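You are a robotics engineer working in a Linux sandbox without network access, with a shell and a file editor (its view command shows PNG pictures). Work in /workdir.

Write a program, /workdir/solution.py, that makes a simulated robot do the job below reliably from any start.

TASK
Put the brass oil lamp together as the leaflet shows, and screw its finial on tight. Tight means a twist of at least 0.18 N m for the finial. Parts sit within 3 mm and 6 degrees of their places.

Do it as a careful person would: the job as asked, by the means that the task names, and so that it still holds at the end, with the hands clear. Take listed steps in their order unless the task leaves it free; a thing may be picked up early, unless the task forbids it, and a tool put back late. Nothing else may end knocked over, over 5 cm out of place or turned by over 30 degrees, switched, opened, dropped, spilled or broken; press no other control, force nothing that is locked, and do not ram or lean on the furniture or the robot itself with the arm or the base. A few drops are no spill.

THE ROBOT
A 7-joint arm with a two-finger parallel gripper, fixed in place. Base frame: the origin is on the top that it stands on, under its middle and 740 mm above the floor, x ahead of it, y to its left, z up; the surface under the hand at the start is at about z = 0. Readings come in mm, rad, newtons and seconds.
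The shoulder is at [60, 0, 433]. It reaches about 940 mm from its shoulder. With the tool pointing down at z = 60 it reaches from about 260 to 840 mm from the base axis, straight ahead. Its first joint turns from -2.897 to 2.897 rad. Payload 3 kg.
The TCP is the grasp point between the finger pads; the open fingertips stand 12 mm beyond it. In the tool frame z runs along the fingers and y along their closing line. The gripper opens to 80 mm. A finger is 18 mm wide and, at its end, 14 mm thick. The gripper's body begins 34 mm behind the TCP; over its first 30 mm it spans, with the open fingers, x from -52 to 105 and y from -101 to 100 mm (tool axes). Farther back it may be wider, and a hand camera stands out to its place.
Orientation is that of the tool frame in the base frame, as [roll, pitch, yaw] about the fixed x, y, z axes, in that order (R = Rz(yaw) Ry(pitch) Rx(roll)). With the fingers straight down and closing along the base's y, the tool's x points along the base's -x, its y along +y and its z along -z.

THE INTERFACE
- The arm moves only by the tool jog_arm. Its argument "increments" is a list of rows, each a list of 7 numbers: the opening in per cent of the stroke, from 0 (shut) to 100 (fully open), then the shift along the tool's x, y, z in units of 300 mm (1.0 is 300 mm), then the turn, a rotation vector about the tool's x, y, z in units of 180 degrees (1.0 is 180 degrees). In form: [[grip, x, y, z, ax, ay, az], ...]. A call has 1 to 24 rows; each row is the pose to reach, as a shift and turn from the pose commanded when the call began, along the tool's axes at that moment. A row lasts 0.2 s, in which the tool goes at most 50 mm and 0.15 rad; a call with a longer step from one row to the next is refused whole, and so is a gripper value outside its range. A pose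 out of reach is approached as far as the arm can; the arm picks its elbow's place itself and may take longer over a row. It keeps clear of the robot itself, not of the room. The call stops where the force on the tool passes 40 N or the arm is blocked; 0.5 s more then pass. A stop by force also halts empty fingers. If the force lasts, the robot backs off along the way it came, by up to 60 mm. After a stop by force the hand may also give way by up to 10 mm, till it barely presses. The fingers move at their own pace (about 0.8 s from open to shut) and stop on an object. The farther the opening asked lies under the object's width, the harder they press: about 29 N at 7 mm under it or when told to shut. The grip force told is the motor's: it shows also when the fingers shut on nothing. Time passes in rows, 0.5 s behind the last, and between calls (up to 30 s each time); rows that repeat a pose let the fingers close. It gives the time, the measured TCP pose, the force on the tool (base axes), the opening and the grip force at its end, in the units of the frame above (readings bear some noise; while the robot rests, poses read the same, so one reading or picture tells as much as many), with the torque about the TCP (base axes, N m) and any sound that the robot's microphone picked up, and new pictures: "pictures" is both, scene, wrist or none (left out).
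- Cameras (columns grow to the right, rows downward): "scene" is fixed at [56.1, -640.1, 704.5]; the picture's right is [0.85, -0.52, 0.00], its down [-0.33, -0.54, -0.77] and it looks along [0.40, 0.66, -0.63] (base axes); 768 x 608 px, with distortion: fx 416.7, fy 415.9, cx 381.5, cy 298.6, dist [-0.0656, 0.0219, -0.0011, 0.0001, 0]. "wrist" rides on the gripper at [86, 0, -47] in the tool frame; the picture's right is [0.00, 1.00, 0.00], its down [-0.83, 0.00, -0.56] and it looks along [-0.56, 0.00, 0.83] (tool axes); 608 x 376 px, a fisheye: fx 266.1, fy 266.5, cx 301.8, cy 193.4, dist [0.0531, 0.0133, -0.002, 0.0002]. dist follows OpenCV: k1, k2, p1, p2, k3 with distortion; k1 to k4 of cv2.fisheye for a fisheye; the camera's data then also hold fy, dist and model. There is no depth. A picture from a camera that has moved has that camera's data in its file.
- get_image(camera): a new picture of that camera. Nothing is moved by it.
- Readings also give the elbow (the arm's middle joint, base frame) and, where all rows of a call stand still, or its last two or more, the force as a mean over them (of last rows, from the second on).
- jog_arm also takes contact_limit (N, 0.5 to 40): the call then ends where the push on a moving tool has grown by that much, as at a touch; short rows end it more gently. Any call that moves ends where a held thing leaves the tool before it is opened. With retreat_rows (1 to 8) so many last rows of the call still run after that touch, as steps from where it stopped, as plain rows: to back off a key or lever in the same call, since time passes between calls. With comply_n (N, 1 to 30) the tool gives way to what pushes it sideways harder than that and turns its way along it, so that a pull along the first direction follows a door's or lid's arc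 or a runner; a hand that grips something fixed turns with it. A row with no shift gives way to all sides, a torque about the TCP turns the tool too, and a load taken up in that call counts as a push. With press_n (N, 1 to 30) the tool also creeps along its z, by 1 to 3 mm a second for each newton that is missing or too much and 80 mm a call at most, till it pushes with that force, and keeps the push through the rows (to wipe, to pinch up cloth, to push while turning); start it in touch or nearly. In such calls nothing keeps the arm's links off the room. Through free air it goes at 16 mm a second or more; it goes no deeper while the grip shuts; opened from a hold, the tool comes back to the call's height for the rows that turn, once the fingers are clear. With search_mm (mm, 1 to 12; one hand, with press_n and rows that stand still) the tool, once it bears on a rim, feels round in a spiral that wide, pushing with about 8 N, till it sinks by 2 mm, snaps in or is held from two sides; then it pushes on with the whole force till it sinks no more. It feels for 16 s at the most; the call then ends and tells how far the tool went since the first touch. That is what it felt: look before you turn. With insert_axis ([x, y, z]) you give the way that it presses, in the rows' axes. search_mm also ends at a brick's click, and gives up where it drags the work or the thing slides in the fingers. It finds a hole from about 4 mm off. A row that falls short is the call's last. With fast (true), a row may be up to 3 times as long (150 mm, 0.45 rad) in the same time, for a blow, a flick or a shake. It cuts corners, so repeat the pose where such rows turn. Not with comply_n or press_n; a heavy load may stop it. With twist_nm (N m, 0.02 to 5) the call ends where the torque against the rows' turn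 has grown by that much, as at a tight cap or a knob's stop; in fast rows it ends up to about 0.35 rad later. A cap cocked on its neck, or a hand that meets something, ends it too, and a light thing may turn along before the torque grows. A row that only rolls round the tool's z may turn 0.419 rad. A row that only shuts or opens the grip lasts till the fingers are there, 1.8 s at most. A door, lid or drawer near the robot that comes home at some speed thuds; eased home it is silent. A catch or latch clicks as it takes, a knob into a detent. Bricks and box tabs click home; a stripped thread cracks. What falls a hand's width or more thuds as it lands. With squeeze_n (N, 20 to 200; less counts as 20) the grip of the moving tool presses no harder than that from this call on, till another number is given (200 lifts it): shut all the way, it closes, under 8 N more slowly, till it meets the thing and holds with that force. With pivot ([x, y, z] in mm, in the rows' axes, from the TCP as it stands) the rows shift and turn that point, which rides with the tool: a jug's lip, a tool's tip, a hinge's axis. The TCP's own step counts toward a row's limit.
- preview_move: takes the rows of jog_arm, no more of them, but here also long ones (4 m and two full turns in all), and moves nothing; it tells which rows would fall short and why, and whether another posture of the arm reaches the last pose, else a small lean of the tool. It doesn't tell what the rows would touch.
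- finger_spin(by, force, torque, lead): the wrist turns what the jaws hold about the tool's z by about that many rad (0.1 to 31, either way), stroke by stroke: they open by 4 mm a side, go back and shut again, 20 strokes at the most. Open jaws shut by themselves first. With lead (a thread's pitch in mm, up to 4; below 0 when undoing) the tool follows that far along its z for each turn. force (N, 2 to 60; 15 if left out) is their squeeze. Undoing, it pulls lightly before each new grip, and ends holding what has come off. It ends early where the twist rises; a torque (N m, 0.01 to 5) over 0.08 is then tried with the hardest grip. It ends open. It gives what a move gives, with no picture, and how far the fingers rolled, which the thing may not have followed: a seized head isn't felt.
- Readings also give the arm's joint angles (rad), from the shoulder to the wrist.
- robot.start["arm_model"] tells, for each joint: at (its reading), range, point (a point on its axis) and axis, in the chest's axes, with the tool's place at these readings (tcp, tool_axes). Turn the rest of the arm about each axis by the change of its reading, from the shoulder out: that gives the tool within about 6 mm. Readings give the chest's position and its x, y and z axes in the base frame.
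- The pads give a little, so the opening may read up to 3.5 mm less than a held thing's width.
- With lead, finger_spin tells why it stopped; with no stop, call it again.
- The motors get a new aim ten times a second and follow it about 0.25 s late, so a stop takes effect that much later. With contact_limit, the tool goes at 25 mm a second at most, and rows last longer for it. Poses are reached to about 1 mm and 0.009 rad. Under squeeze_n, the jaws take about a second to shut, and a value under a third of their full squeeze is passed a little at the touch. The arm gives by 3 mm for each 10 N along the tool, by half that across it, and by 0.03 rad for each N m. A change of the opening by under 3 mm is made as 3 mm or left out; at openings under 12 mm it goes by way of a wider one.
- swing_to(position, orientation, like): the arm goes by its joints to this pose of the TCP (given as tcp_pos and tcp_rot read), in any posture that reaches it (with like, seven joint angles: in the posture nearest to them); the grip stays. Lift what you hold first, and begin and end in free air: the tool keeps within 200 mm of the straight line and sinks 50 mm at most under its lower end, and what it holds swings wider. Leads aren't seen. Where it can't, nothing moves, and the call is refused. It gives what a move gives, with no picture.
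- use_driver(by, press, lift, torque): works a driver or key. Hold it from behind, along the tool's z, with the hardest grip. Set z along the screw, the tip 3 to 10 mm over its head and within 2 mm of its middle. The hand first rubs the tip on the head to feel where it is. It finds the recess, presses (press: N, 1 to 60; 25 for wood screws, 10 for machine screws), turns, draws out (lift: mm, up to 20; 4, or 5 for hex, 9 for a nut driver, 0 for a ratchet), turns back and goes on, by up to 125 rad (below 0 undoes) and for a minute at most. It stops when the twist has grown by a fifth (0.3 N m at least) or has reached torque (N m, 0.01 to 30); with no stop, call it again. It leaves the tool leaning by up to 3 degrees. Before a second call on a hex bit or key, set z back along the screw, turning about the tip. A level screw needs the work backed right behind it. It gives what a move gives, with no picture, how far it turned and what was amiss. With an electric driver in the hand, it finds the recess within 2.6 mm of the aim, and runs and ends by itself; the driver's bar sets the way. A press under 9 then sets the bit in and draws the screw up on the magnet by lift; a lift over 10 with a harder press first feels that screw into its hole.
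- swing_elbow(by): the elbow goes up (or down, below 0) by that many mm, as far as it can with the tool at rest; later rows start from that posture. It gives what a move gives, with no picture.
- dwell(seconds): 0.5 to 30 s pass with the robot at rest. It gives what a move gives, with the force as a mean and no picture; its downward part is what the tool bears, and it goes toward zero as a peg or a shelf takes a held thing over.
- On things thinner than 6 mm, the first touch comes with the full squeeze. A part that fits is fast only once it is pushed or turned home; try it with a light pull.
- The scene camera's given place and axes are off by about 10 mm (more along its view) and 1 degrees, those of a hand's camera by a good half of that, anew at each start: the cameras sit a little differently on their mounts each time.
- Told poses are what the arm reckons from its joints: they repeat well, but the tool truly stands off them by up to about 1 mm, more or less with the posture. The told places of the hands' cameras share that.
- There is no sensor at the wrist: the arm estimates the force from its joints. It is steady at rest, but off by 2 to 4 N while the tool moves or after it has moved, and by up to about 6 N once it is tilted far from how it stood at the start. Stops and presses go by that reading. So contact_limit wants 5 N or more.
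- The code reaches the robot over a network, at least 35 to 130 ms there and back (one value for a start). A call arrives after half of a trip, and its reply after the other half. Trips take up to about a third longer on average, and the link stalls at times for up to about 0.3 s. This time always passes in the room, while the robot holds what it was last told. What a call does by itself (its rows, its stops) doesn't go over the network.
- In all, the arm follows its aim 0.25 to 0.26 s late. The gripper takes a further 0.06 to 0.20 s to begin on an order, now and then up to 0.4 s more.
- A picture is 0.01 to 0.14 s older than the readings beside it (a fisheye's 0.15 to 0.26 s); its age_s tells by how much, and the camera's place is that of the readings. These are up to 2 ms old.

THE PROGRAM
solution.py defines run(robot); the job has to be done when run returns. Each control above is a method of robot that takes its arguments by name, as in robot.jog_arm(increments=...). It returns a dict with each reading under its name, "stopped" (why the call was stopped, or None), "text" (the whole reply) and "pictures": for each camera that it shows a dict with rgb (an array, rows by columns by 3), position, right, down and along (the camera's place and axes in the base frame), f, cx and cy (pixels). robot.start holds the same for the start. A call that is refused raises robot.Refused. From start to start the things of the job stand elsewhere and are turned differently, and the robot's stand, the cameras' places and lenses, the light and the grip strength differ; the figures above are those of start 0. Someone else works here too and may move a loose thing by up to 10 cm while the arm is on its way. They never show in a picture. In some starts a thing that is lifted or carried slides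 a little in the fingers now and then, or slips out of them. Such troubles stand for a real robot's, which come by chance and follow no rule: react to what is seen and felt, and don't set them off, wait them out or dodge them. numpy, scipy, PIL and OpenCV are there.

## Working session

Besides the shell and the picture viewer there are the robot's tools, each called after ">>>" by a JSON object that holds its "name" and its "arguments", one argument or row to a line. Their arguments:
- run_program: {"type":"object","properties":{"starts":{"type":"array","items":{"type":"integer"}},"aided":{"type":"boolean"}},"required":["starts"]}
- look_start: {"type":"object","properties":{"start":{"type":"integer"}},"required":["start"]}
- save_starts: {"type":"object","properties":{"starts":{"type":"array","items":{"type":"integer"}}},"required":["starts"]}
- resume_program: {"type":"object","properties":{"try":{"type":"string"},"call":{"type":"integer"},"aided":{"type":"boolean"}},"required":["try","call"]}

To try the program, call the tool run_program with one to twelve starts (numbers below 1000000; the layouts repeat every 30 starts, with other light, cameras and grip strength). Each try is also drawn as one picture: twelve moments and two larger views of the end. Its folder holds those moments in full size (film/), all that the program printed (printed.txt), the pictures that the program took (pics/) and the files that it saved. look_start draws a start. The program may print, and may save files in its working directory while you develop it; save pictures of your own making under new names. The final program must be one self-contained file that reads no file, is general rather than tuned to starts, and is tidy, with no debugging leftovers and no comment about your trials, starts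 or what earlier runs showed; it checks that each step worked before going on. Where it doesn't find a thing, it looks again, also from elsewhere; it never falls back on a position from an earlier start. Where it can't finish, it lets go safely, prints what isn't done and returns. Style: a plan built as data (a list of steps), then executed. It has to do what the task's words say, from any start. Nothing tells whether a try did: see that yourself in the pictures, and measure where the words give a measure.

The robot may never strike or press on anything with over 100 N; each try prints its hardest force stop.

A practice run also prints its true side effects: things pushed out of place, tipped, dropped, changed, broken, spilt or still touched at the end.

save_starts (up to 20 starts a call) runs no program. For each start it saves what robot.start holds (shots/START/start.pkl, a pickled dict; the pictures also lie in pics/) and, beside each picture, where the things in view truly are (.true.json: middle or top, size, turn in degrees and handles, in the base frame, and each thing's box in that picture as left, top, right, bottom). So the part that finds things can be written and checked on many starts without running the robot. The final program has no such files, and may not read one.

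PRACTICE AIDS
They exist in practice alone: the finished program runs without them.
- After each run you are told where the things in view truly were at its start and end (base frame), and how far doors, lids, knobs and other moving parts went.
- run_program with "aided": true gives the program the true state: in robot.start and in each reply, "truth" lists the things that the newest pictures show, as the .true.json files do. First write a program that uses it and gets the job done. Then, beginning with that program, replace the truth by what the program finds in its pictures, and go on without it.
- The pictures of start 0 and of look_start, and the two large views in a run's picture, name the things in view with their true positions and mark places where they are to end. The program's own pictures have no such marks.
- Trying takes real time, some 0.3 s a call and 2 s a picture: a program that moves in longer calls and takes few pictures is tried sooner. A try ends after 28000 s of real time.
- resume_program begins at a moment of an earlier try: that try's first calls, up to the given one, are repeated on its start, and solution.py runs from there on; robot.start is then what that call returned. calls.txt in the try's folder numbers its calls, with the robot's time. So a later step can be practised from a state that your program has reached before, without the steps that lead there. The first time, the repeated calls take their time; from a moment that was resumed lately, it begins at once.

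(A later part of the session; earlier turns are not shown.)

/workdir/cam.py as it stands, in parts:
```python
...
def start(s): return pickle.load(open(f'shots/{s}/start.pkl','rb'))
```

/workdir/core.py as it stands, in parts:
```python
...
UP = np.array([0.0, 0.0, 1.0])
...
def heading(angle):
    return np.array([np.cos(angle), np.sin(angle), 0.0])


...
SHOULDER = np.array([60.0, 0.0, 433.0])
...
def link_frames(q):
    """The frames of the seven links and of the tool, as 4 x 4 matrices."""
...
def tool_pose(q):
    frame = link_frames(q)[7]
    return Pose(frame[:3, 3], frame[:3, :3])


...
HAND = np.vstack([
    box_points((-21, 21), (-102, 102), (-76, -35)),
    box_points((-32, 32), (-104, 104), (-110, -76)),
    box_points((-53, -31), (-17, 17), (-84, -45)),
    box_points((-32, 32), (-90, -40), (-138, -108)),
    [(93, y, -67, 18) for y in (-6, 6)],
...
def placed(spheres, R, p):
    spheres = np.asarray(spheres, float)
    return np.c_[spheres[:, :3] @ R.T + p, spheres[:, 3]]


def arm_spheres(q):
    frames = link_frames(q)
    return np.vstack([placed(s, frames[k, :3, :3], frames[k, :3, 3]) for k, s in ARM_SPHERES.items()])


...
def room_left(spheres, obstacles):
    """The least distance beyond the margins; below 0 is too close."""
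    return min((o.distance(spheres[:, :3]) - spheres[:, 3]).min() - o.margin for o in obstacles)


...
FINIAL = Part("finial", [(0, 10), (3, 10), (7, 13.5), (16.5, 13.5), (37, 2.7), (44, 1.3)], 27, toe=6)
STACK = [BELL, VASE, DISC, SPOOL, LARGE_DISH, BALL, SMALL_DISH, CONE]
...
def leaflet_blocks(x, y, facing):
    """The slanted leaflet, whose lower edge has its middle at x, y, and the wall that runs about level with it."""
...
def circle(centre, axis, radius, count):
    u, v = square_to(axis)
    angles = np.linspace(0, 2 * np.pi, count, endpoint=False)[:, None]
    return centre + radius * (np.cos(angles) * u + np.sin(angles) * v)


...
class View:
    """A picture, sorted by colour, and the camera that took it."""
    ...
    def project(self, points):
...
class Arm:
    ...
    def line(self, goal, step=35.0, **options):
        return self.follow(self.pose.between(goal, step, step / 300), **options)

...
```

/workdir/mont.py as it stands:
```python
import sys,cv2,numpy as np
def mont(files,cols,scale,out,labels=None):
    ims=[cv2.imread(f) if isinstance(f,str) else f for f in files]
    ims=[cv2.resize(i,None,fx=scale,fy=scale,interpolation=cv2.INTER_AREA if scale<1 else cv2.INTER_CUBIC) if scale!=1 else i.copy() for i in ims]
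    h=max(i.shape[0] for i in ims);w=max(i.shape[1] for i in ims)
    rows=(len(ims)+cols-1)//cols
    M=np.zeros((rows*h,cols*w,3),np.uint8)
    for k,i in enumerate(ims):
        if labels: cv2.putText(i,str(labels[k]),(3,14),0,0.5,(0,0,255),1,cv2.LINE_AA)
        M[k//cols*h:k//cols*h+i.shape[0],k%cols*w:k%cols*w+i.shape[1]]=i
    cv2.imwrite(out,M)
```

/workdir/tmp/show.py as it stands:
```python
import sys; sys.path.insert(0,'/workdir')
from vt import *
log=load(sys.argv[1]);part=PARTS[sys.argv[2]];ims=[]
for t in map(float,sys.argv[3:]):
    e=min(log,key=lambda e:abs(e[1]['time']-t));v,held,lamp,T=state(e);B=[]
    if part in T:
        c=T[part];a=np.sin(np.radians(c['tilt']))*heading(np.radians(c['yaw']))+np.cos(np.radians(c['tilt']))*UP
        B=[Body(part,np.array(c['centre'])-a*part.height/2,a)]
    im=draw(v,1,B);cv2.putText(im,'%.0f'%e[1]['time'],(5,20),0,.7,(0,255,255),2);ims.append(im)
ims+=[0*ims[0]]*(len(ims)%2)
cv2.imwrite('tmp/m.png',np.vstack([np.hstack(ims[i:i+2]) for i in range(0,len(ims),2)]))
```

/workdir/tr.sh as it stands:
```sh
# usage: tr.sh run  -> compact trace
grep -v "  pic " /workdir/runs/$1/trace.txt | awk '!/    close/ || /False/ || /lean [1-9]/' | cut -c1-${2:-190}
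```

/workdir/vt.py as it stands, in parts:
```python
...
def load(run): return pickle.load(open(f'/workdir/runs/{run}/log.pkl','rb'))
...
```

```bash
cd /workdir; cat src/d_see.py
```

```text
# ---------------------------------------------------------------- reading pictures

TABLE_COLOUR = np.array([0.78, 1.0, 0.87])
EDGE_INSET = 0.2


def sample(image, pixels):
    """Values of a one-channel image between its pixels."""
    return ndimage.map_coordinates(image, [pixels[..., 1], pixels[..., 0]], order=1, mode="nearest")


def is_green(rgb):
    r, g, b = np.moveaxis(rgb, -1, 0)
    return (r < 0.92 * g) & (r > 0.6 * g) & (b > 0.72 * g) & (b < 1.05 * g) & (g > 12)


def circle(centre, axis, radius, count):
    u, v = square_to(axis)
    angles = np.linspace(0, 2 * np.pi, count, endpoint=False)[:, None]
    return centre + radius * (np.cos(angles) * u + np.sin(angles) * v)


def thinned(points, count):
    return points[::len(points) // count + 1]


class Blob(NamedTuple):
    """A brass patch: points on its outline, and which of them border on the table."""
    edge: np.ndarray
    on_table: np.ndarray


class View:
    """A picture, sorted by colour, and the camera that took it."""

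    def __init__(self, picture, tool=None, opening=0.0):
        self.tool, self.opening = tool, opening
        self.camera = Pose(np.array(picture["position"], float),
                           np.column_stack([picture[axis] for axis in ("right", "down", "along")]))
        self.focus = np.array([picture["f"], picture["fy"]])
        self.centre = np.array([picture["cx"], picture["cy"]])
        self.fisheye, self.dist = picture["model"] == "fisheye", picture["dist"]
        self.rgb = picture["rgb"]
        self.size = np.array(self.rgb.shape[1::-1])

        rgb = cv2.GaussianBlur(self.rgb.astype(np.float32), (0, 0), 0.7)
        glare = np.minimum(rgb[..., 0], rgb[..., 1]) > 225
        smooth = cv2.GaussianBlur(rgb, (0, 0), 1.0)
        green = is_green(smooth)
        if green.mean() > 0.03:
            table = np.median(smooth[green], axis=0)
            gain = (TABLE_COLOUR * table[1] / table).astype(np.float32)
            rgb, smooth = rgb * gain, smooth * gain
        r, g, b = np.moveaxis(rgb, -1, 0)
        yellow = r - 0.9 * b
        purity = yellow / (r + g + b + 12)
        brass = (((purity > 0.16) | (yellow > 60)) & (g > 0.4 * r) & (r > 0.72 * g)
                 & (b < 0.68 * g + 0.2 * (g - 150).clip(0)))
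        brass = ndimage.binary_opening(brass, np.ones((2, 2)))
        glare &= ndimage.binary_dilation(brass, iterations=8)
        self.brass = brass | glare
        self.green = is_green(smooth)
        self.light = r + g
        self.paper = ~self.green & (smooth.min(axis=2) > 1.15 * np.median(g[green] if green.any() else g))
        self.blobs = self.trace([np.where(glare, 0.25, purity), np.where(glare, 120, yellow)])

    def mount_at(self, mount):
        self.camera = Pose(self.tool.p + self.tool.R @ mount.p, self.tool.R @ mount.R)

    def project(self, points):
        x, y, z = np.moveaxis((points - self.camera.p) @ self.camera.R, -1, 0)
        k = self.dist
        if self.fisheye:
            radius = np.hypot(x, y) + 1e-9
            angle = np.minimum(np.arctan2(radius, z), 1.8)
            scale = angle * np.polyval([*k[3::-1], 1], angle ** 2) / radius
        else:
            depth = np.maximum(z, 0.5 * np.hypot(x, y)) + 1e-9
            scale = np.polyval([k[1], k[0], 1], (x * x + y * y) / depth ** 2) / depth
        return np.stack([x * scale, y * scale], axis=-1) * self.focus + self.centre

    def on_level(self, pixels, height):
        """Where the rays through these pixels meet a level plane."""
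        flat = (pixels - self.centre) / self.focus
        bent = np.linalg.norm(flat, axis=-1, keepdims=True) + 1e-9
        plain = bent
        for _ in range(6):
            plain = bent / np.polyval([*(self.dist[3::-1] if self.fisheye else self.dist[1::-1]), 1], plain ** 2)
        angle = plain if self.fisheye else np.arctan(plain)
        rays = np.concatenate([flat / bent * np.sin(angle), np.cos(angle)], axis=-1) @ self.camera.R.T
        return self.camera.p + rays * (self.camera.p[2] - height) / np.maximum(-rays[..., 2:], 1e-3)

    def distance_to(self, point):
        return np.linalg.norm(point - self.camera.p)

    def lookup(self, image, pixels):
        """An image's values at the nearest pixels; 0 outside it."""
        column, row = np.moveaxis(np.clip(pixels.round().astype(int), 0, self.size - 1), -1, 0)
        return image[row, column] * np.all((pixels >= 0) & (pixels < self.size), axis=-1)

    def cover(self, shapes, margin=0):
        """The pixels covered by convex shapes, each given by points in the room."""
        mask = np.zeros(self.size[::-1], np.uint8)
        for points in shapes:
            cv2.fillConvexPoly(mask, cv2.convexHull((16 * self.project(points)).astype(np.int32)), 1, shift=4)
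        return cv2.dilate(mask, cv2.getStructuringElement(cv2.MORPH_ELLIPSE, (2 * margin + 1,) * 2)) > 0

    def silhouette(self, bodies, margin=0):
        return self.cover([piece for body in bodies for piece in body.slices()], margin)

    def unhidden(self, bodies=()):
        """The pixels that are taken up neither by the lens's rim, nor the hand, nor these bodies."""
        half = self.opening / 2
        boxes = [box_points((-21, 21), (y, y + 26), (-40, -35)) for y in range(-104, 104, 26)]
        for side in ([1, 1, 1, 1], [1, -1, 1, 1]):
            boxes += [box_points((-10, 10), (half - 1, half + 15), (-8, 13.5)) * side,
                      box_points((-11, 11), (half + 2, half + 28), (-35, -8)) * side]
        mask = np.zeros(self.size[::-1], np.uint8)
        cv2.circle(mask, tuple(int(v) for v in self.centre), 300, 1, -1)
        cv2.rectangle(mask, (0, 0), tuple(int(v) for v in self.size - 1), 0, 6)
        hand = self.cover(placed(box, self.tool.R, self.tool.p)[:, :3] for box in boxes)
        return (mask > 0) & ~hand & ~self.silhouette(bodies, 3)

    def trace(self, images):
        """The brass patches, their borders moved to where each image is halfway between in and out."""
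        blobs, steps = [], np.linspace(-2.4, 2.4, 25)
        for contour in cv2.findContours(self.brass.astype(np.uint8), cv2.RETR_EXTERNAL, cv2.CHAIN_APPROX_NONE)[0]:
            if cv2.contourArea(contour) < 25:
                continue
            edge = contour[:, 0].astype(float)
            tangent = ndimage.gaussian_filter1d(edge, 2.0, axis=0, order=1, mode="wrap")
            outward = unit(np.c_[-tangent[:, 1], tangent[:, 0]] + 1e-9)
            for image in images:
                values = sample(image, edge[:, None] + steps[:, None] * outward[:, None])
                inner, outer = values[:, 1:5].mean(axis=1, keepdims=True), values[:, -3:].mean(axis=1, keepdims=True)
                share = np.clip((values - outer) / np.maximum(inner - outer, 1e-3), 0, 1)
                share[:, :3] = 1
                edge = edge + (0.2 * share.sum(axis=1, keepdims=True) - 2.5) * outward
            on_table = self.lookup(self.green, edge + 3.5 * outward) | self.lookup(self.green, edge + 6 * outward)
            blobs.append(Blob(edge + EDGE_INSET * outward, on_table))
        return blobs

    def round_spot(self, centre, axis, radius, reach, least=0.15):
        """The pixel at the middle of a small round face or hole, or None if none scores at least this well.

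        It is looked for up to reach (mm) from centre, in the plane square to the axis.
        """
        step = 0.2
        line = np.arange(-reach - 2 * radius, reach + 2 * radius, step)
        u, v = square_to(axis)
        plane = centre + line[None, :, None] * u + line[:, None, None] * v
        patch = cv2.remap(np.sqrt(self.rgb.astype(np.float32)), self.project(plane).astype(np.float32), None,
                          cv2.INTER_CUBIC)
        dv, du = np.gradient(cv2.GaussianBlur(patch, (0, 0), 1.0), step, axis=(0, 1))
        grain = np.sum((du + 1j * dv) ** 2, axis=2)
        grain /= np.abs(grain) + 4 * np.sqrt(np.abs(grain)) + 1
        span = np.arange(-int(1.8 * radius / step), int(1.8 * radius / step) + 1) * step
        offsets = span[None, :] + 1j * span[:, None]
        band = np.exp(-0.5 * ((np.abs(offsets) - radius) / 0.45) ** 2)
        ring = band / band.sum() * np.exp(2j * np.angle(offsets))
        score = cv2.filter2D(grain.real, -1, ring.real) + cv2.filter2D(grain.imag, -1, ring.imag)
        best = np.argmax(np.where(np.hypot(*np.meshgrid(line, line)) <= reach, score, 0))
        self.last_score = score.flat[best]
        if score.flat[best] < least:
            return None
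        patches = ndimage.label(score > 0.8 * score.flat[best])[0]
        weights = (patches == patches.flat[best]) * (score - 0.8 * score.flat[best])
        return self.project(np.tensordot(weights / weights.sum(), plane, 2))


def outline_distance(view, body, pixels):
    """How far (in pixels) each pixel lies outside the body's outline in a view; below 0 is inside."""
    rings = view.project(body.rings(40))
    distance = np.full(len(pixels), np.inf)
    for pair in zip(rings, rings[1:]):
        points = np.vstack(pair)
        hull = points[cv2.convexHull(points.astype(np.float32), returnPoints=False)[:, 0]]
        sides = np.diff(hull, axis=0, append=hull[:1])
        normals = sides[:, ::-1] * [1, -1] / (np.hypot(*sides.T)[:, None] + 1e-12)
        distance = np.minimum(distance, (pixels @ normals.T - np.sum(normals * hull, axis=1)).max(axis=1))
    return distance


def settle(misfit, count, rounds=8):
    """The few numbers that bring misfit(numbers) to 0, with little heed for outliers."""
    numbers = np.zeros(count)
    for k in range(rounds):
        errors = misfit(numbers)
        slopes = np.column_stack([(misfit(numbers + 0.05 * e) - errors) / 0.05 for e in np.eye(count)])
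        weighted = slopes.T / (1 + (errors / max(1.0, 6 * 0.5 ** k)) ** 2)
        step = -np.linalg.solve(weighted @ slopes + 0.05 * np.eye(count), weighted @ errors)
        numbers += np.clip(step, -8, 8)
        if k >= 2 and np.abs(step).max() < 0.05:
            break
    return numbers


class Fit(NamedTuple):
    """A body laid over a brass patch; a cost below 0 speaks for it."""
    body: Body
    cost: float


def fit_rest(view, edge, rest):
    """The place and turn in which a part, resting in this way, best explains an outline."""
    turning = 0.1 < rest.lean < 3.0

    def middle_of(pixels):
        return view.on_level((pixels.min(axis=0) + pixels.max(axis=0)) / 2, rest.height)[:2]

    def guess(azimuth):
        seen = middle_of(edge)
        place = 2 * seen - middle_of(view.project(rest.at(*seen, azimuth).points()))
        return np.abs(outline_distance(view, rest.at(*place, azimuth), edge)).mean(), *place, azimuth

    def fitted(start):
        def body(numbers):
            return rest.at(*(start[:2] + numbers[:2]), start[2] + numbers[2] / 20 if turning else 0.0)

        found = body(settle(lambda numbers: outline_distance(view, body(numbers), edge), 3 if turning else 2))
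        misfit = np.log1p((outline_distance(view, found, edge) / 0.8) ** 2).mean()
        return Fit(found, min(misfit + bore_doubt(view, found) - 1.5, 1.0))

    guesses = np.array(sorted(map(guess, np.arange(12) * np.pi / 6 if turning else [0.0])))
    rough = rest.at(*guesses[0, 1:])
    if guesses[0, 0] > 1.5 + 2.5 * view.focus[0] / view.distance_to(rough.middle):
        return Fit(rough, 1.0)
    return min(map(fitted, guesses[:3, 1:]), key=lambda fit: fit.cost)


def bore_doubt(view, body):
    """From 0, if the bore shows dark on the face that looks at the camera, to 0.8 if it does not."""
    facing = unit(view.camera.p - body.middle) @ body.axis
    if abs(facing) < 0.45 or body.part is FOOT or (body.part is FINIAL and facing > 0):
        return 0.5
    mouth = body.top if facing > 0 else body.base
    inside, around = (sample(view.light, view.project(circle(mouth, body.axis, r, 12))).mean() for r in (1.8, 6.0))
    return 0.8 * min(inside / around, 1.0)


def edge_near(view, body, unhidden, within):
    """The points between brass and table that lie within some pixels of a body's outline."""
    edge = np.vstack([np.zeros((0, 2))] + [blob.edge[blob.on_table] for blob in view.blobs])
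    edge = edge[view.lookup(unhidden & view.silhouette([body], within + 1), edge)]
    return thinned(edge[np.abs(outline_distance(view, body, edge)) < within], 90)


ON_TABLE = (3, 3, 0, 0, 0, 3)
IN_HAND = (3, 1, 3, 0, 0, 0)
ASKEW = (3, 1, 3, 0.5, 1.5, 0)


def fit_close(view, unhidden, body, slack):
    """A body, refined by its outline and bore in a close view; None if the view does not bear it out.

    slack tells how freely six numbers may change: its shifts across and along the fingers' closing line
    and up, its leans about the first two of these, and the pixels by which its outline looks inset.
    """
    bore = None
    if body.part is not FINIAL and unit(view.camera.p - body.top) @ body.axis > 0.6:
        bore = view.round_spot(body.top, body.axis, BORE - 0.1, 8, 0.22)
    slack, numbers = np.array(slack) + 1e-3, np.zeros(6)
    closing = view.tool.R[:, 1]
    ways = np.array([np.cross(closing, UP), closing, UP])

    def moved(by):
        axis = unit(body.axis + np.cross(by[3:5] @ ways[:2], body.axis) / 40)
        return Body(body.part, body.middle + by[:3] @ ways - axis * body.part.height / 2, axis)

    def misfit(change):
        by = numbers + slack * change
        found = moved(by)
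        aside = [] if bore is None else np.tile(view.project(found.top) - bore, 16)
        return np.r_[outline_distance(view, found, edge) + by[5], aside, np.tile(by / slack, 2)]

    for within in (20, 6, 3):
        edge = edge_near(view, moved(numbers), unhidden, within)
        numbers = numbers + slack * settle(misfit, 6)
    errors = misfit(np.zeros(6))[:len(edge)]
    view.dbg = (len(edge), bore is not None, np.abs(errors).mean() if len(edge) else 0)
    return moved(numbers) if np.sum(np.abs(errors) < 1.2) > max(20, 0.6 * len(edge)) else None


def bare_share(view, body, unhidden):
    """The share of a body's place in which the view shows the bare table; 0 if the place is hidden."""
    if view.distance_to(body.middle) > 700:
        return 0.0
    place = view.silhouette([body])
    seen = place & unhidden
    return view.green[seen].mean() if seen.sum() > max(30, 0.25 * place.sum()) else 0.0
```

```bash
cd /workdir; ls runs/032_start17; sh tr.sh 032_start17 200 | sed -n 1,200p | tail -70
```

```text
calls.txt
film
film.png
log.pkl
pics
printed.txt
solution.py
trace.txt
  10.8 calibrate [-9.4 -0.8  1.9] spread 0.09 tips 0 things 9 named 9
  24.0 calibrate [-7.1 -0.2 10. ] spread 0.10 tips 0 things 10 named 10
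  24.0 calibrate [-7.1 -1.1 10.1] spread 0.10 tips 3 things 10 named 10
  24.0 search ['vase', 'small dish', 'finial', 'ball', 'spool', 'disc', 'large dish', 'cone', 'bell']
  51.5 take bell threading_grips True q [-0.3  0.4  0.   2.7  0.   0.8  0. ] tilt 0.72 gap 39.0 N 31.5
  56.2     close bell moved [-0.9  0.3  0. ] lean 2 n 42 bore 1 res 0.24 err [-0.2  0.1  0.2] tilt 0
  56.2 sight lamp [ 447.8 -102.6    0. ] [-0.2 -0.6] q [-0.3  0.4  0.   2.1  0.   1.4  0. ]
  63.2 enter [ -0.   -0.  199.7]
  80.1     height bell 0.0 [  0.  429.5 506. ] [447.0, -102.0, 41.0]
  80.1 sits_at bell True real 155 q [-1.4  0.5  0.7  2.7  0.2  0.1 -2. ]
 107.4 take vase threading_grips True q [ 1.3  1.1 -0.7  1.7 -0.2  0.6 -1.3] tilt 0.72 gap 35.5 N 31.4
 110.7     close vase moved [-0.4 -0.5  1.3] lean 2 n 51 bore 1 res 0.41 err [0.2 0.  1.4] tilt 0
 110.7 sight lamp [ 447.8 -102.8    0. ] [-0.2 -0.8] q [ 0.6  0.3 -0.6  2.3 -0.3  1.2 -0.5]
 117.6 enter [  0.4   0.1 200.3]
 134.4     height vase -1.0 [  -1. 1122. 1249.] [448.0, -103.0, 65.0]
 134.4 sits_at vase True real 224 q [-1.4  0.4  0.8  2.7  0.3  0.2 -2. ]
 157.9 take disc threading_grips True q [ 0.7  0.5 -0.   2.4 -0.   1.  -0. ] tilt 0.72 gap 45.0 N 31.3
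 161.4     close disc moved [-1.   0.2  0.2] lean 4 n 45 bore 1 res 0.20 err [-0.1 -0.6 -0.2] tilt 0
 161.4 sight lamp [ 447.6 -102.5    0. ] [-0.4 -0.5] q [-0.2  0.4 -0.   2.1 -0.   1.4 -0.1]
 168.2 enter [  0.1  -0.6 199.9]
 183.9     height disc 2.0 [   2.  846. 1018.] [447.0, -102.0, 86.0]
 183.9 sits_at disc True real 282 q [-1.5  0.3  0.8  2.7  0.4  0.3 -2.1]
 204.9 take spool threading_grips True q [ 0.6  0.6 -0.2  2.3 -0.1  1.  -0.2] tilt 0.72 gap 23.2 N 31.0
 208.2     close spool moved [ 0.1 -0.1 -0.6] lean 1 n 52 bore 1 res 0.15 err [ 0.3 -0.3 -0.9] tilt 0
 208.2 sight lamp [ 447.6 -102.7    0. ] [-0.4 -0.7] q [-0.2  0.4 -0.1  2.  -0.   1.4 -0.1]
 214.9 enter [ -0.2  -0.2 200.1]
 230.3     height spool -1.0 [ -1. 526. 643.] [448.0, -103.0, 104.0]
 230.3 sits_at spool True real 345 q [-1.2  0.3  0.6  2.5  0.3  0.5 -2.3]
 248.9   ! jog_arm thread>fetch>take>leave>move tcp [ 338.  -178.1   62.1] gap 0.0 F [-0.6, 0.9, 0.3] stopped in row 5: the held thing left the tool; the commanded pose is now the measured one  
 250.2   X check_hold Failure the large dish slipped out of the fingers
 250.2   X take Failure the large dish slipped out of the fingers
 259.7     height large dish None [  90. -266.  532.] [331.0, -157.0, 13.0]
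 259.7 sits_at large dish False real 377 q [-1.1  0.2  0.5  2.5  0.4  0.6 -2.3]
 270.0   ! jog_arm thread>fetch>stand_up>take>move tcp [ 330.4 -160.7   23.3] gap 34.0 F [-0.7, 0.2, 2.3] stopped in row 10: the force on the tool changed by as much as was asked; the commanded pose n
 270.0   X take Failure the fingers met something on their way to the large dish
 272.0 sits_at large dish False real 391 q [-1.5  0.4  0.6  2.6  0.2  0.6 -2.6]
 285.2   ! jog_arm thread>fetch>stand_up>take>move tcp [ 326.8 -164.5   22.8] gap 34.0 F [-1.6, 1.7, 4.6] stopped in row 9: the force on the tool changed by as much as was asked; the commanded pose no
 285.2   X take Failure the fingers met something on their way to the large dish
 287.1 sits_at large dish False real 406 q [-2.   0.7  0.7  2.5  0.3  0.7  0.6]
 299.7   ! jog_arm thread>fetch>stand_up>take>move tcp [ 331.5 -157.8   23.3] gap 34.0 F [0.9, -0.8, 2.0] stopped in row 9: the force on the tool changed by as much as was asked; the commanded pose no
 299.7   X take Failure the fingers met something on their way to the large dish
 301.7 sits_at large dish False real 424 q [-0.1  0.2 -0.3  2.7 -0.2  0.6 -0.3]
 315.0   ! jog_arm thread>fetch>stand_up>take>move tcp [ 331.6 -158.5   22.6] gap 34.0 F [0.7, -1.6, 3.3] stopped in row 9: the force on the tool changed by as much as was asked; the commanded pose no
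 315.0   X take Failure the fingers met something on their way to the large dish
 317.0 sits_at large dish False real 440 q [-1.2  0.3  0.5  2.8  0.1  0.2  0.8]
 317.9   ! detour 3
 332.9   ! jog_arm thread>fetch>stand_up>take>move tcp [ 330.7 -157.6   22. ] gap 34.0 F [1.2, -0.6, 0.8] stopped in row 9: the force on the tool changed by as much as was asked; the commanded pose no
 332.9   X take Failure the fingers met something on their way to the large dish
 334.8 sits_at large dish False real 460 q [-0.6  0.2  0.1  2.8 -0.1  0.2 -3.1]
```

```bash
cd /workdir; sh tr.sh 032_start19 220 | grep -n -B3 -A6 "swing off" | head -80; cat runs/032_start19/printed.txt
```

```text
40- 315.1 sits_at ball True real 470 q [ 0.3  0.4  0.6  2.3  0.3  0.5 -1.8]
41- 317.7   ! detour 3
42- 326.1   ! swing_to thread>fetch>take>visit>travel tcp [529.  537.3 275.6] gap 33.9 F [-1.9, -0.7, -3.4] the force on the tool passed its limit at 48 N (the readings are from after the stop); the commanded pose is n  
43: 326.1   ! swing off False [ 1.2  0.7 -0.2  1.4  0.1 -0.3 -2.5] [ 0.8  0.5  0.1  1.9 -0.1  0.2 -1.7]
44- 326.1   X travel Failure the arm does not get where it should
45- 326.1   X visit Failure the arm does not get where it should
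46- 326.1   X take Failure the arm does not get where it should
47- 326.1 sits_at small dish False real 488 q [ 0.8  0.5  0.1  1.9 -0.1  0.2 -1.7]
48- 351.6 take small dish threading_grips True q [ 1.6  0.9 -0.4  1.6  1.8  0.6  1.1] tilt 0.72 gap 21.3 N 44.3
49- 356.6 sight lamp [279.6 494.1   0. ] [-0.4  0.1] q [0.7 0.6 0.3 1.7 0.2 1.4 0.6]
--
54- 396.3 take cone threading_grips True q [-0.5  0.7  0.8  2.3  0.3  0.6  0.8] tilt 0.72 gap 28.8 N 43.7
55- 396.3   ! detour 3
56- 398.1   ! swing_to thread>enter>sight>visit>travel tcp [450.7 227.2 155.1] gap 28.8 F [-1.1, 0.1, -1.0] the force on the tool passed its limit at 40 N (the readings are from after the stop); the commanded pose is n  
57: 398.1   ! swing off False [-0.5 -0.1  1.   2.6  0.   0.9  0.1] [-0.5  0.6  0.8  2.3  0.2  0.7  0.8]
58- 398.1   X travel Failure the arm does not get where it should
59- 398.1   X visit Failure the arm does not get where it should
60- 398.1   X sight Failure the arm does not get where it should
61- 398.1   X enter Failure the arm does not get where it should
62- 398.1 sits_at cone False real 576 q [-0.5  0.6  0.8  2.3  0.2  0.7  0.8]
63- 411.6 put_down [('finial', array([154.5, 468.1,  13.5]), array([ 0.1, -1. ,  0. ])), ('cone', array([374.7, 132.1,   6. ]), array([0., 0., 1.]))]
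put the small dish on the rod: the arm does not get where it should
put the cone on the rod: the arm does not get where it should
put the cone on the rod: the cone slipped out of the fingers
The lamp is put together and its finial is tight.
```

```bash
cd /workdir; grep "  pic" runs/032_start17/trace.txt | tail -22 | cut -c1-150; python3 tmp/show.py 032_start17 "large dish" 241 246 259 266 268 272; cat vt.py
```

```text
 155.0   pic 18 thread>fetch>take tcp [266.4 129.4  16.5] gap 45.0
 161.4   pic 19 thread>enter>sight tcp [ 482.1 -107.9  245.1] gap 45.0
 183.9   pic 20 is_seated>sits_at tcp [ 395.5 -191.2  153.2] gap 80.0
 194.4   pic 21 thread>fetch>take tcp [412.7 122.4 106.3] gap 40.0
 197.0   pic 22 thread>fetch>take tcp [373.1  89.2  47. ] gap 40.0
 201.9   pic 23 thread>fetch>take tcp [353.2  72.3  16.5] gap 23.2
 208.2   pic 24 thread>enter>sight tcp [ 481.8 -107.7  245.2] gap 23.2
 230.3   pic 25 is_seated>sits_at tcp [ 428.8 -203.4  171.1] gap 80.0
 240.2   pic 26 thread>fetch>take tcp [ 355.1 -222.9  115.2] gap 34.2
 242.7   pic 27 thread>fetch>take tcp [ 336.6 -173.8   55.6] gap 34.2
 247.4   pic 28 thread>fetch>take tcp [ 328.3 -148.2   25.6] gap 21.5
 259.7   pic 29 is_seated>sits_at tcp [ 428.8 -203.6  195.9] gap 80.0
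 264.9   pic 30 thread>fetch>stand_up>take tcp [ 330.8 -216.7  120.8] gap 34.0
 267.5   pic 31 thread>fetch>stand_up>take tcp [ 331.  -176.6   51.9] gap 34.0
 280.3   pic 32 thread>fetch>stand_up>take tcp [ 283.9 -237.3   91.1] gap 34.0
 282.8   pic 33 thread>fetch>stand_up>take tcp [ 314.  -184.3   41.9] gap 34.0
 294.5   pic 34 thread>fetch>stand_up>take tcp [ 329.9 -157.6  136.5] gap 34.0
 297.1   pic 35 thread>fetch>stand_up>take tcp [ 331.2 -157.7   56.7] gap 34.0
 309.9   pic 36 thread>fetch>stand_up>take tcp [ 331.  -180.8  133.2] gap 34.0
 312.6   pic 37 thread>fetch>stand_up>take tcp [ 330.3 -166.    54.5] gap 34.0
 327.6   pic 38 thread>fetch>stand_up>take tcp [ 343.6 -164.   134.3] gap 34.0
 330.3   pic 39 thread>fetch>stand_up>take tcp [ 334.9 -159.1   54.8] gap 34.0
from core import *
import pickle
from mont import mont
NAMES={'bell piece':BELL,'vase piece':VASE,'disc piece':DISC,'spool piece':SPOOL,'large oil dish':LARGE_DISH,'ball piece':BALL,'small oil dish':SMALL_DISH,'cone piece':CONE,'finial':FINIAL,'lamp foot':FOOT}
def load(run): return pickle.load(open(f'/workdir/runs/{run}/log.pkl','rb'))
def tool(r): return Pose(np.array(r['tcp_pos'],float),Rotation.from_euler('xyz',r['tcp_rot']).as_matrix())
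def view(r): v=View(r['pictures']['wrist'],tool(r),r['finger_gap']);v.rgb=r['pictures']['wrist']['rgb'];return v
def told_mount(v): return Pose(v.tool.R.T@(v.camera.p-v.tool.p),v.tool.R.T@v.camera.R)
def draw(v,k=2,bodies=(),pts=(),box=None,edges=True):
    im=v.rgb[...,::-1].copy();m=~v.unhidden();im[m]=im[m]*0.8+np.array([40,0,0])
    x0=y0=0
    if box is not None:
        x0,y0,x1,y1=[int(b) for b in box];im=cv2.copyMakeBorder(im,300,300,300,300,0)[y0+300:y1+300,x0+300:x1+300]
    im=cv2.resize(im,None,fx=k,fy=k,interpolation=cv2.INTER_CUBIC)
    f=lambda p:tuple(int(round(c)) for c in (np.array(p)-[x0,y0]+0.5)*k-0.5)
    if edges:
      for b in v.blobs:
        for p,t in zip(b.edge,b.on_table): cv2.circle(im,f(p),0 if k<4 else 1,(0,0,255) if t else (255,0,255),-1)
    for b in bodies:
        if b is None: continue
        for ring in v.project(b.rings(40)): cv2.polylines(im,[np.array([f(p) for p in ring])],True,(255,255,0),1)
    for p in pts:
        if p is not None: cv2.drawMarker(im,f(p),(0,255,0),0,8)
    return im
PARTS={p.name:p for p in NAMES.values()}
def state(entry):
    tag,r,d=entry;v=view(r);v.mount_at(Pose(*d['mount']))
    held=None if d['held'] is None else Body(PARTS[d['held'][0]],d['held'][1],d['held'][2])
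    lamp=[] if d['lamp'] is None else [Body(ROD,d['lamp'])]+[Body(p,d['lamp']+seat_of(p)*UP) for p in [FOOT]+[PARTS[n] for n in d['stacked']]]
    T={NAMES[t['name']]:t for t in r.get('truth') or [] if t['name'] in NAMES}
    return v,held,lamp,T
```

View /workdir/tmp/m.png

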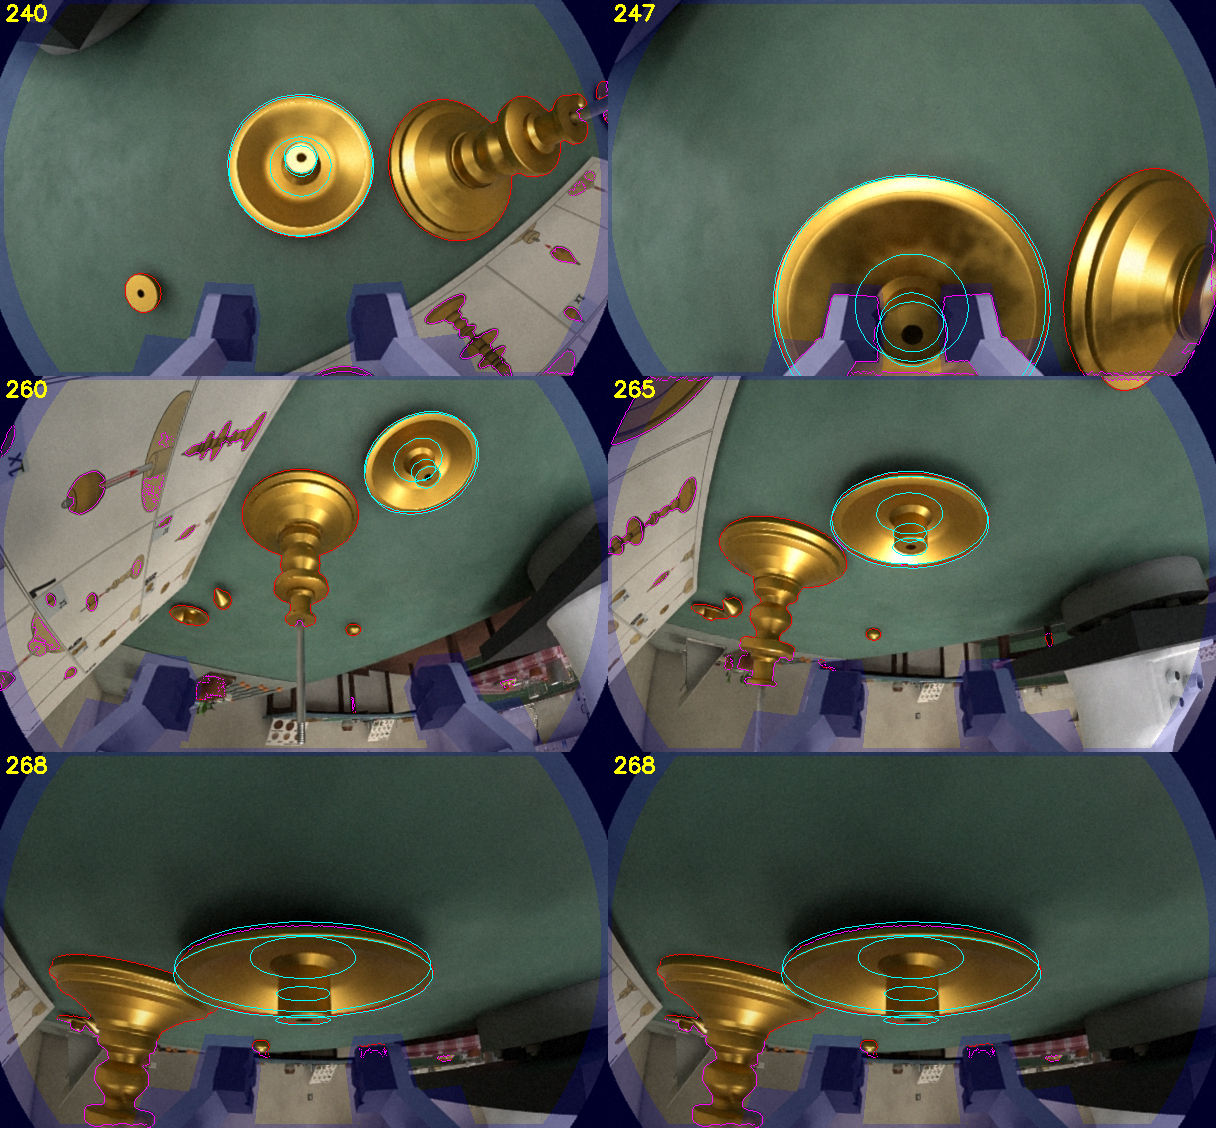

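View /workdir/runs/032_start19/film.png

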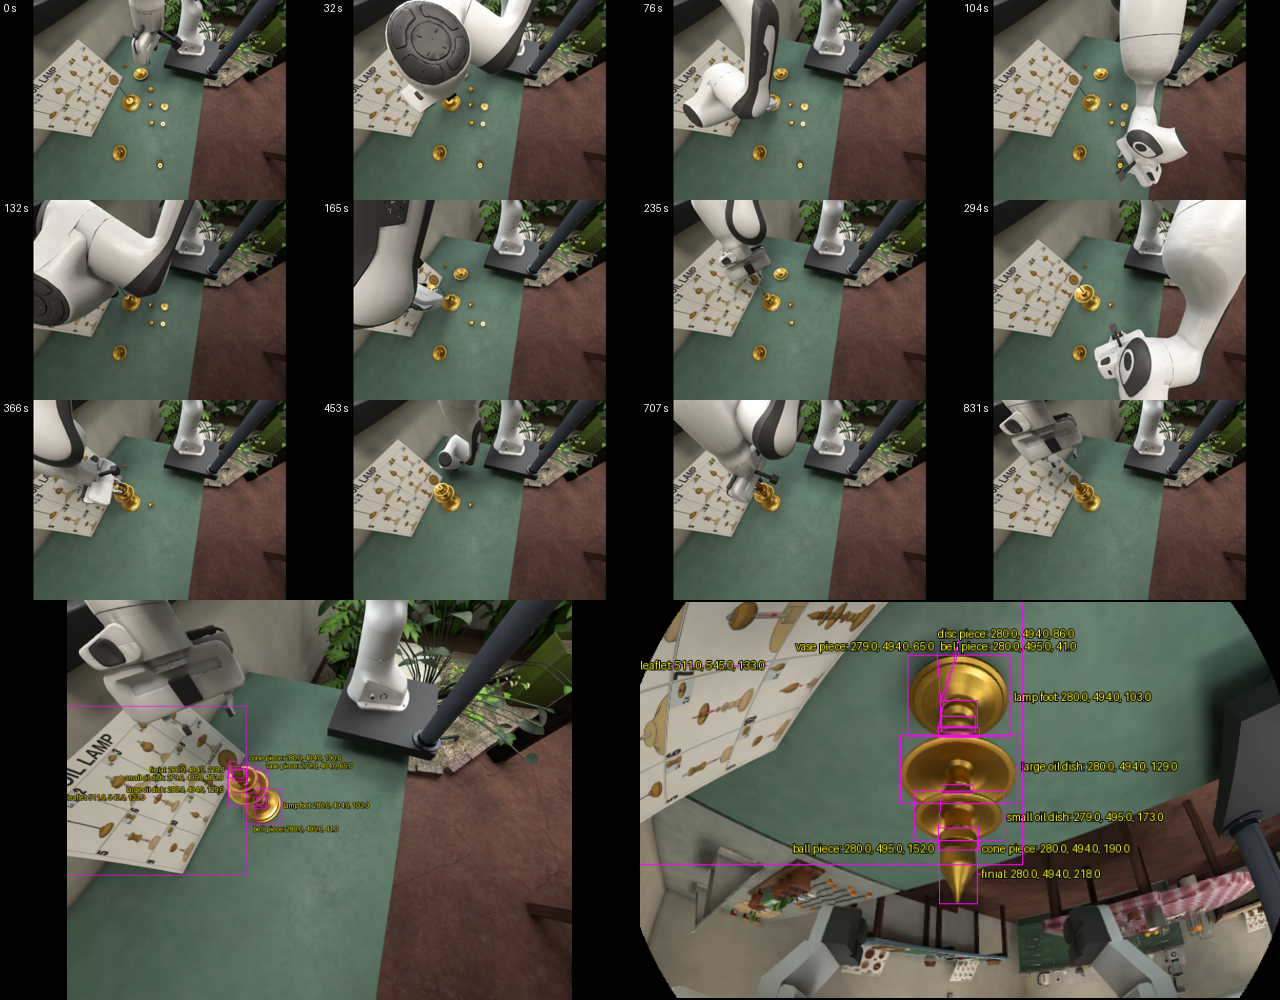

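```bash
cd /workdir; python3 -c "
from core import *
for p in STACK+[FINIAL]: print(p.name,[(round(np.degrees(r.lean)),round(r.height,1)) for r in p.rests], round(np.degrees(p.tipping)))
"; grep -n "32[0-9]\.[0-9]\|39[5-9]\.[0-9]\|31[5-9]\.[0-9]" runs/032_start19/calls.txt | cut -c1-400 | head -30; ls runs/032_start19/film; cat shots/19/pics/*scene*.true.json | head -c 3000
```

```text
bell [(0, np.float64(9.0)), (128, np.float64(13.8)), (180, np.float64(9.0))] 71
vase [(0, np.float64(15.0)), (53, np.float64(18.6)), (113, np.float64(15.1)), (180, np.float64(15.0))] 43
disc [(0, np.float64(6.0)), (90, np.float64(23.0)), (180, np.float64(6.0))] 78
spool [(0, np.float64(12.0)), (90, np.float64(12.0))] 45
large dish [(0, np.float64(13.0)), (180, np.float64(13.0))] 67
ball [(0, np.float64(10.0)), (59, np.float64(13.6)), (90, np.float64(15.0))] 44
small dish [(0, np.float64(11.0)), (90, np.float64(36.0)), (180, np.float64(11.0))] 62
cone [(0, np.float64(6.0)), (90, np.float64(15.0)), (180, np.float64(6.0))] 59
finial [(0, np.float64(22.0)), (90, np.float64(13.5)), (114, np.float64(10.1)), (180, np.float64(22.0))] 35
158:158 315.1 s jog_arm
159:159 317.7 s jog_arm
160:160 326.1 s swing_to
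161:161 327.1 s jog_arm
196:196 396.3 s jog_arm
197:197 398.1 s swing_to
00_0s.png
01_32s.png
02_76s.png
03_104s.png
04_132s.png
05_165s.png
06_235s.png
07_294s.png
08_366s.png
09_453s.png
10_707s.png
11_831s.png
{"time_s": 0.0, "things": [{"name": "lamp foot", "centre": [280.0, 494.0, 103.0], "size": [120.0, 120.0, 207.0], "yaw": -138.0, "tilt": 0, "foot_top_z": [0.0, 207.0], "box": [257, 258, 325, 340]}, {"name": "bell piece", "centre": [190.0, 368.0, 9.0], "size": [40.0, 40.0, 18.0], "yaw": -107.0, "tilt": 0, "foot_top_z": [0.0, 18.0], "box": [348, 263, 366, 281]}, {"name": "vase piece", "centre": [7.0, 757.0, 15.0], "size": [36.0, 36.0, 30.0], "yaw": 130.0, "tilt": 0, "foot_top_z": [0.0, 30.0], "box": [374, 487, 396, 513]}, {"name": "disc piece", "centre": [68.0, 460.0, 6.0], "size": [46.0, 46.0, 12.0], "yaw": 21.0, "tilt": 0, "foot_top_z": [0.0, 12.0], "box": [388, 313, 410, 336]}, {"name": "spool piece", "centre": [49.0, 565.0, 12.0], "size": [24.0, 24.0, 24.0], "yaw": -86.0, "tilt": 0, "foot_top_z": [0.0, 24.0], "box": [387, 370, 400, 385]}, {"name": "large oil dish", "centre": [301.0, 270.0, 13.0], "size": [104.0, 104.0, 26.0], "yaw": 89.0, "tilt": 0, "foot_top_z": [0.0, 26.0], "box": [305, 207, 348, 243]}, {"name": "ball piece", "centre": [112.0, 576.0, 10.0], "size": [30.0, 30.0, 20.0], "yaw": -112.0, "tilt": 0, "foot_top_z": [0.0, 20.0], "box": [351, 365, 368, 381]}, {"name": "small oil dish", "centre": [222.0, 773.0, 11.0], "size": [72.0, 72.0, 22.0], "yaw": 31.0, "tilt": 0, "foot_top_z": [0.0, 22.0], "box": [239, 441, 283, 490]}, {"name": "cone piece", "centre": [453.0, 230.0, 6.0], "size": [30.0, 30.0, 12.0], "yaw": 106.0, "tilt": 0, "foot_top_z": [0.0, 12.0], "box": [271, 194, 284, 206]}, {"name": "finial", "centre": [155.0, 468.0, 14.0], "size": [27.0, 27.0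, 44.0], "yaw": -85.0, "tilt": 90, "foot_top_z": [0.0, 27.0], "box": [349, 306, 362, 327]}, {"name": "leaflet", "centre": [511.0, 545.0, 133.0], "size": [420.0, 193.0, 265.0], "yaw": -89.0, "tilt": 0, "foot_top_z": [0.0, 265.0], "box": [-28, 113, 273, 418]}]}
```

```bash
cd /workdir; cat > tmp/c19.py <<'E'
import sys; sys.path.insert(0,'/workdir')
from vt import *
np.set_printoptions(suppress=True,precision=2,linewidth=200)
log=load('032_start19')
for e in log:
    if 310<e[1]['time']<335 or 385<e[1]['time']<420: print(e[0],e[1]['time'],e[1]['joint angles'],e[1]['tcp_pos'])
def show(a,b):
    for q in np.linspace(a,b,8):
        F=link_frames(q);S=arm_spheres(q);P=tool_pose(q);H=placed(HAND,P.R,P.p)
        print(q,'tcp',P.p.round(),'elbow',F[3,:3,3].round(),'wrist',F[5,:3,3].round(),'armmaxx',(S[:,0]+S[:,3]).max().round(),'handmaxx',(H[:,0]+H[:,3]).max().round(),'room',round(room_left(np.vstack([H,S]),leaflet_blocks(415,545,np.pi+0.017)),1))
q0=np.array(min(log,key=lambda e:abs(e[1]['time']-315))[1]['joint angles'])
show(q0,np.array([1.2,0.7,-0.2,1.4,0.1,-0.3,-2.5]))
print()
show(np.array([-0.5,0.6,0.8,2.3,0.2,0.7,0.8]),np.array([-0.5,-0.1,1.0,2.6,0,0.9,0.1]))
E
python3 tmp/c19.py; grep -n "" runs/032_start19/trace.txt | sed -n '/39[0-9]\.[0-9]/p' | cut -c1-250
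```

```text
is_seated>sits_at 315.1 [0.325, 0.353, 0.597, 2.334, 0.309, 0.527, -1.82] [344.5, 435.7, 216.0]
thread>fetch>take 386.2 [-0.483, 0.677, 0.77, 2.337, 0.302, 0.654, 0.843] [452.3, 229.4, 136.6]
thread>fetch>take 388.9 [-0.37, 0.887, 0.634, 2.232, 0.244, 0.55, 0.801] [455.2, 229.0, 56.3]
thread>fetch>take 393.4 [-0.333, 0.988, 0.588, 2.18, 0.232, 0.492, 0.771] [453.8, 229.5, 17.0]
thread>fetch>put_down 411.6 [0.471, 0.688, -0.035, 2.176, -0.04, 0.991, -0.058] [408.7, 151.1, 64.1]
thread>fetch>take 418.1 [1.112, 0.627, -0.405, 2.234, -0.124, 0.969, -0.414] [401.9, 207.4, 106.7]
[ 0.33  0.35  0.6   2.33  0.31  0.53 -1.82] tcp [344. 435. 215.] elbow [209.  99. 706.] wrist [328. 338. 417.] armmaxx 416.0 handmaxx 463.0 room 66.3
[ 0.45  0.4   0.48  2.2   0.28  0.41 -1.92] tcp [399. 485. 238.] elbow [215. 118. 695.] wrist [350. 368. 424.] armmaxx 438.0 handmaxx 503.0 room 32.4
[ 0.57  0.45  0.37  2.07  0.25  0.29 -2.01] tcp [448. 532. 268.] elbow [218. 138. 684.] wrist [369. 398. 431.] armmaxx 456.0 handmaxx 548.0 room 16.3
[ 0.7   0.5   0.26  1.93  0.22  0.17 -2.11] tcp [489. 576. 307.] elbow [216. 159. 672.] wrist [383. 428. 439.] armmaxx 468.0 handmaxx 582.0 room 48.8
[ 0.82  0.55  0.14  1.8   0.19  0.05 -2.21] tcp [518. 620. 354.] elbow [211. 181. 659.] wrist [392. 459. 450.] armmaxx 472.0 handmaxx 600.0 room 32.6
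[ 0.95  0.6   0.03  1.67  0.16 -0.06 -2.31] tcp [530. 663. 411.] elbow [202. 202. 647.] wrist [395. 491. 464.] armmaxx 468.0 handmaxx 600.0 room 27.9
[ 1.07  0.65 -0.09  1.53  0.13 -0.18 -2.4 ] tcp [523. 705. 476.] elbow [188. 222. 635.] wrist [389. 524. 482.] armmaxx 454.0 handmaxx 578.0 room 44.6
[ 1.2  0.7 -0.2  1.4  0.1 -0.3 -2.5] tcp [491. 744. 546.] elbow [171. 241. 623.] wrist [372. 558. 505.] armmaxx 428.0 handmaxx 547.0 room 72.0

[-0.5  0.6  0.8  2.3  0.2  0.7  0.8] tcp [482. 222. 168.] elbow [287. -56. 661.] wrist [480. 117. 367.] armmaxx 573.0 handmaxx 617.0 room -26.3
[-0.5   0.5   0.83  2.34  0.17  0.73  0.7 ] tcp [471. 220. 188.] elbow [265. -43. 684.] wrist [468. 126. 393.] armmaxx 561.0 handmaxx 605.0 room -12.5
[-0.5   0.4   0.86  2.39  0.14  0.76  0.6 ] tcp [459. 216. 206.] elbow [242. -28. 703.] wrist [454. 135. 415.] armmaxx 547.0 handmaxx 590.0 room 4.0
[-0.5   0.3   0.89  2.43  0.11  0.79  0.5 ] tcp [445. 210. 220.] elbow [216. -13. 719.] wrist [438. 143. 435.] armmaxx 530.0 handmaxx 572.0 room 22.7
[-0.5   0.2   0.91  2.47  0.09  0.81  0.4 ] tcp [432. 202. 232.] elbow [190.   4. 733.] wrist [420. 151. 451.] armmaxx 513.0 handmaxx 553.0 room 43.1
[-0.5   0.1   0.94  2.51  0.06  0.84  0.3 ] tcp [418. 192. 242.] elbow [162.  20. 743.] wrist [402. 159. 464.] armmaxx 494.0 handmaxx 533.0 room 64.4
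[-0.5   0.    0.97  2.56  0.03  0.87  0.2 ] tcp [405. 179. 251.] elbow [134.  37. 749.] wrist [384. 165. 474.] armmaxx 474.0 handmaxx 512.0 room 86.1
[-0.5 -0.1  1.   2.6  0.   0.9  0.1] tcp [393. 164. 258.] elbow [105.  55. 752.] wrist [365. 170. 481.] armmaxx 455.0 handmaxx 492.0 room 101.6
1:   5.0   pic 0 survey tcp [390.2 224.3 400.3] gap 80.1
2:   8.8   pic 1 survey tcp [168.  384.  399.9] gap 80.1
3:  15.5   pic 2 survey tcp [-105.1  364.6  399.7] gap 80.1
24:  86.0     height bell -1.0 [ -1.  393.5 446. ] [280.0, 495.0, 41.0]
128: 393.4   pic 43 thread>fetch>take tcp [453.8 229.5  17. ] gap 28.8
129: 393.4     close cone moved [0.4 0.2 0. ] lean 0 n 67 bore 1 res 0.26 err [0.7 0.1 0. ] tilt 0
130: 396.3 take cone threading_grips True q [-0.5  0.7  0.8  2.3  0.3  0.6  0.8] tilt 0.72 gap 28.8 N 43.7
131: 396.3   ! detour 3
132: 398.1   ! swing_to thread>enter>sight>visit>travel tcp [450.7 227.2 155.1] gap 28.8 F [-1.1, 0.1, -1.0] the force on the tool passed its limit at 40 N (the readings are from after the stop); the commanded pose is n  
133: 398.1   ! swing off False [-0.5 -0.1  1.   2.6  0.   0.9  0.1] [-0.5  0.6  0.8  2.3  0.2  0.7  0.8]
134: 398.1   X travel Failure the arm does not get where it should
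135: 398.1   X visit Failure the arm does not get where it should
136: 398.1   X sight Failure the arm does not get where it should
137: 398.1   X enter Failure the arm does not get where it should
138: 398.1 sits_at cone False real 576 q [-0.5  0.6  0.8  2.3  0.2  0.7  0.8]
147: 427.8   ! jog_arm thread>fetch>take>leave>move tcp [394.5 186.3  81.3] gap 0.0 F [-1.9, 0.6, -0.5] stopped in row 8: the held thing left the tool; the commanded pose is now the measured one  
182: 528.0   pic 60 start_thread>fetch>take tcp [ -8.  395.2 138.1] gap 43.5
186: 535.8   pic 62 start_thread>fetch>take tcp [ -8.3 395.7  17.8] gap 26.1
```

View /workdir/runs/032_start19/film/00_0s.png

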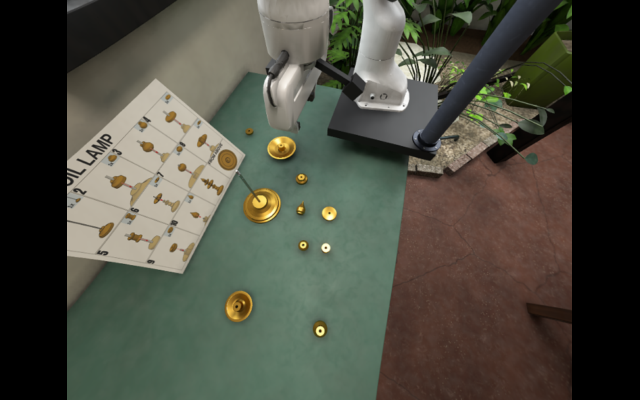

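```bash
cd /workdir; cat > tmp/wall.py <<'E'
import sys,json,glob; sys.path.insert(0,'/workdir')
from vt import *
np.set_printoptions(suppress=True,precision=1,linewidth=200)
tiles=[]
for n in range(30):
    s=pickle.load(open(f'shots/{n}/start.pkl','rb'));v=View(s['pictures']['scene'])
    T=json.load(open(glob.glob(f'shots/{n}/pics/*scene*.true.json')[0]))['things']
    L=[t for t in T if t['name']=='leaflet']
    if not L: print(n,'no leaflet');continue
    L=L[0];c=np.array(L['centre'])*[1,1,0];y=np.radians(L['yaw'])
    back=heading(y+np.pi/2); 
    if back@(c-SHOULDER*[1,1,0])<0: back=-back
    side=np.cross(UP,back);edge=c-96.5*back
    a,b=np.meshgrid(np.arange(-900,900,6.),np.arange(400,-700,-6.))
    P=edge+a[...,None]*-side+b[...,None]*back
    im=cv2.remap(v.rgb,v.project(P).astype(np.float32),None,1)[...,::-1].copy()
    f=lambda p:(int((-(p-edge)@side+900)/6),int((400-(p-edge)@back)/6))
    cv2.line(im,f(edge+210*side),f(edge-210*side),(0,0,255));cv2.line(im,f(edge+900*side+232*back),f(edge-900*side+232*back),(255,0,0))
    cv2.circle(im,f(SHOULDER),4,(0,255,255));cv2.putText(im,str(n),(3,15),0,.5,(0,255,255),1)
    tiles.append(im)
tiles+=[0*tiles[0]]*(-len(tiles)%5)
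cv2.imwrite('tmp/m.png',np.vstack([np.hstack(tiles[i:i+5]) for i in range(0,len(tiles),5)]))
E
python3 tmp/wall.py
```

```text
0 no leaflet
5 no leaflet
10 no leaflet
13 no leaflet
17 no leaflet
18 no leaflet
20 no leaflet
21 no leaflet
22 no leaflet
26 no leaflet
27 no leaflet
28 no leaflet
```

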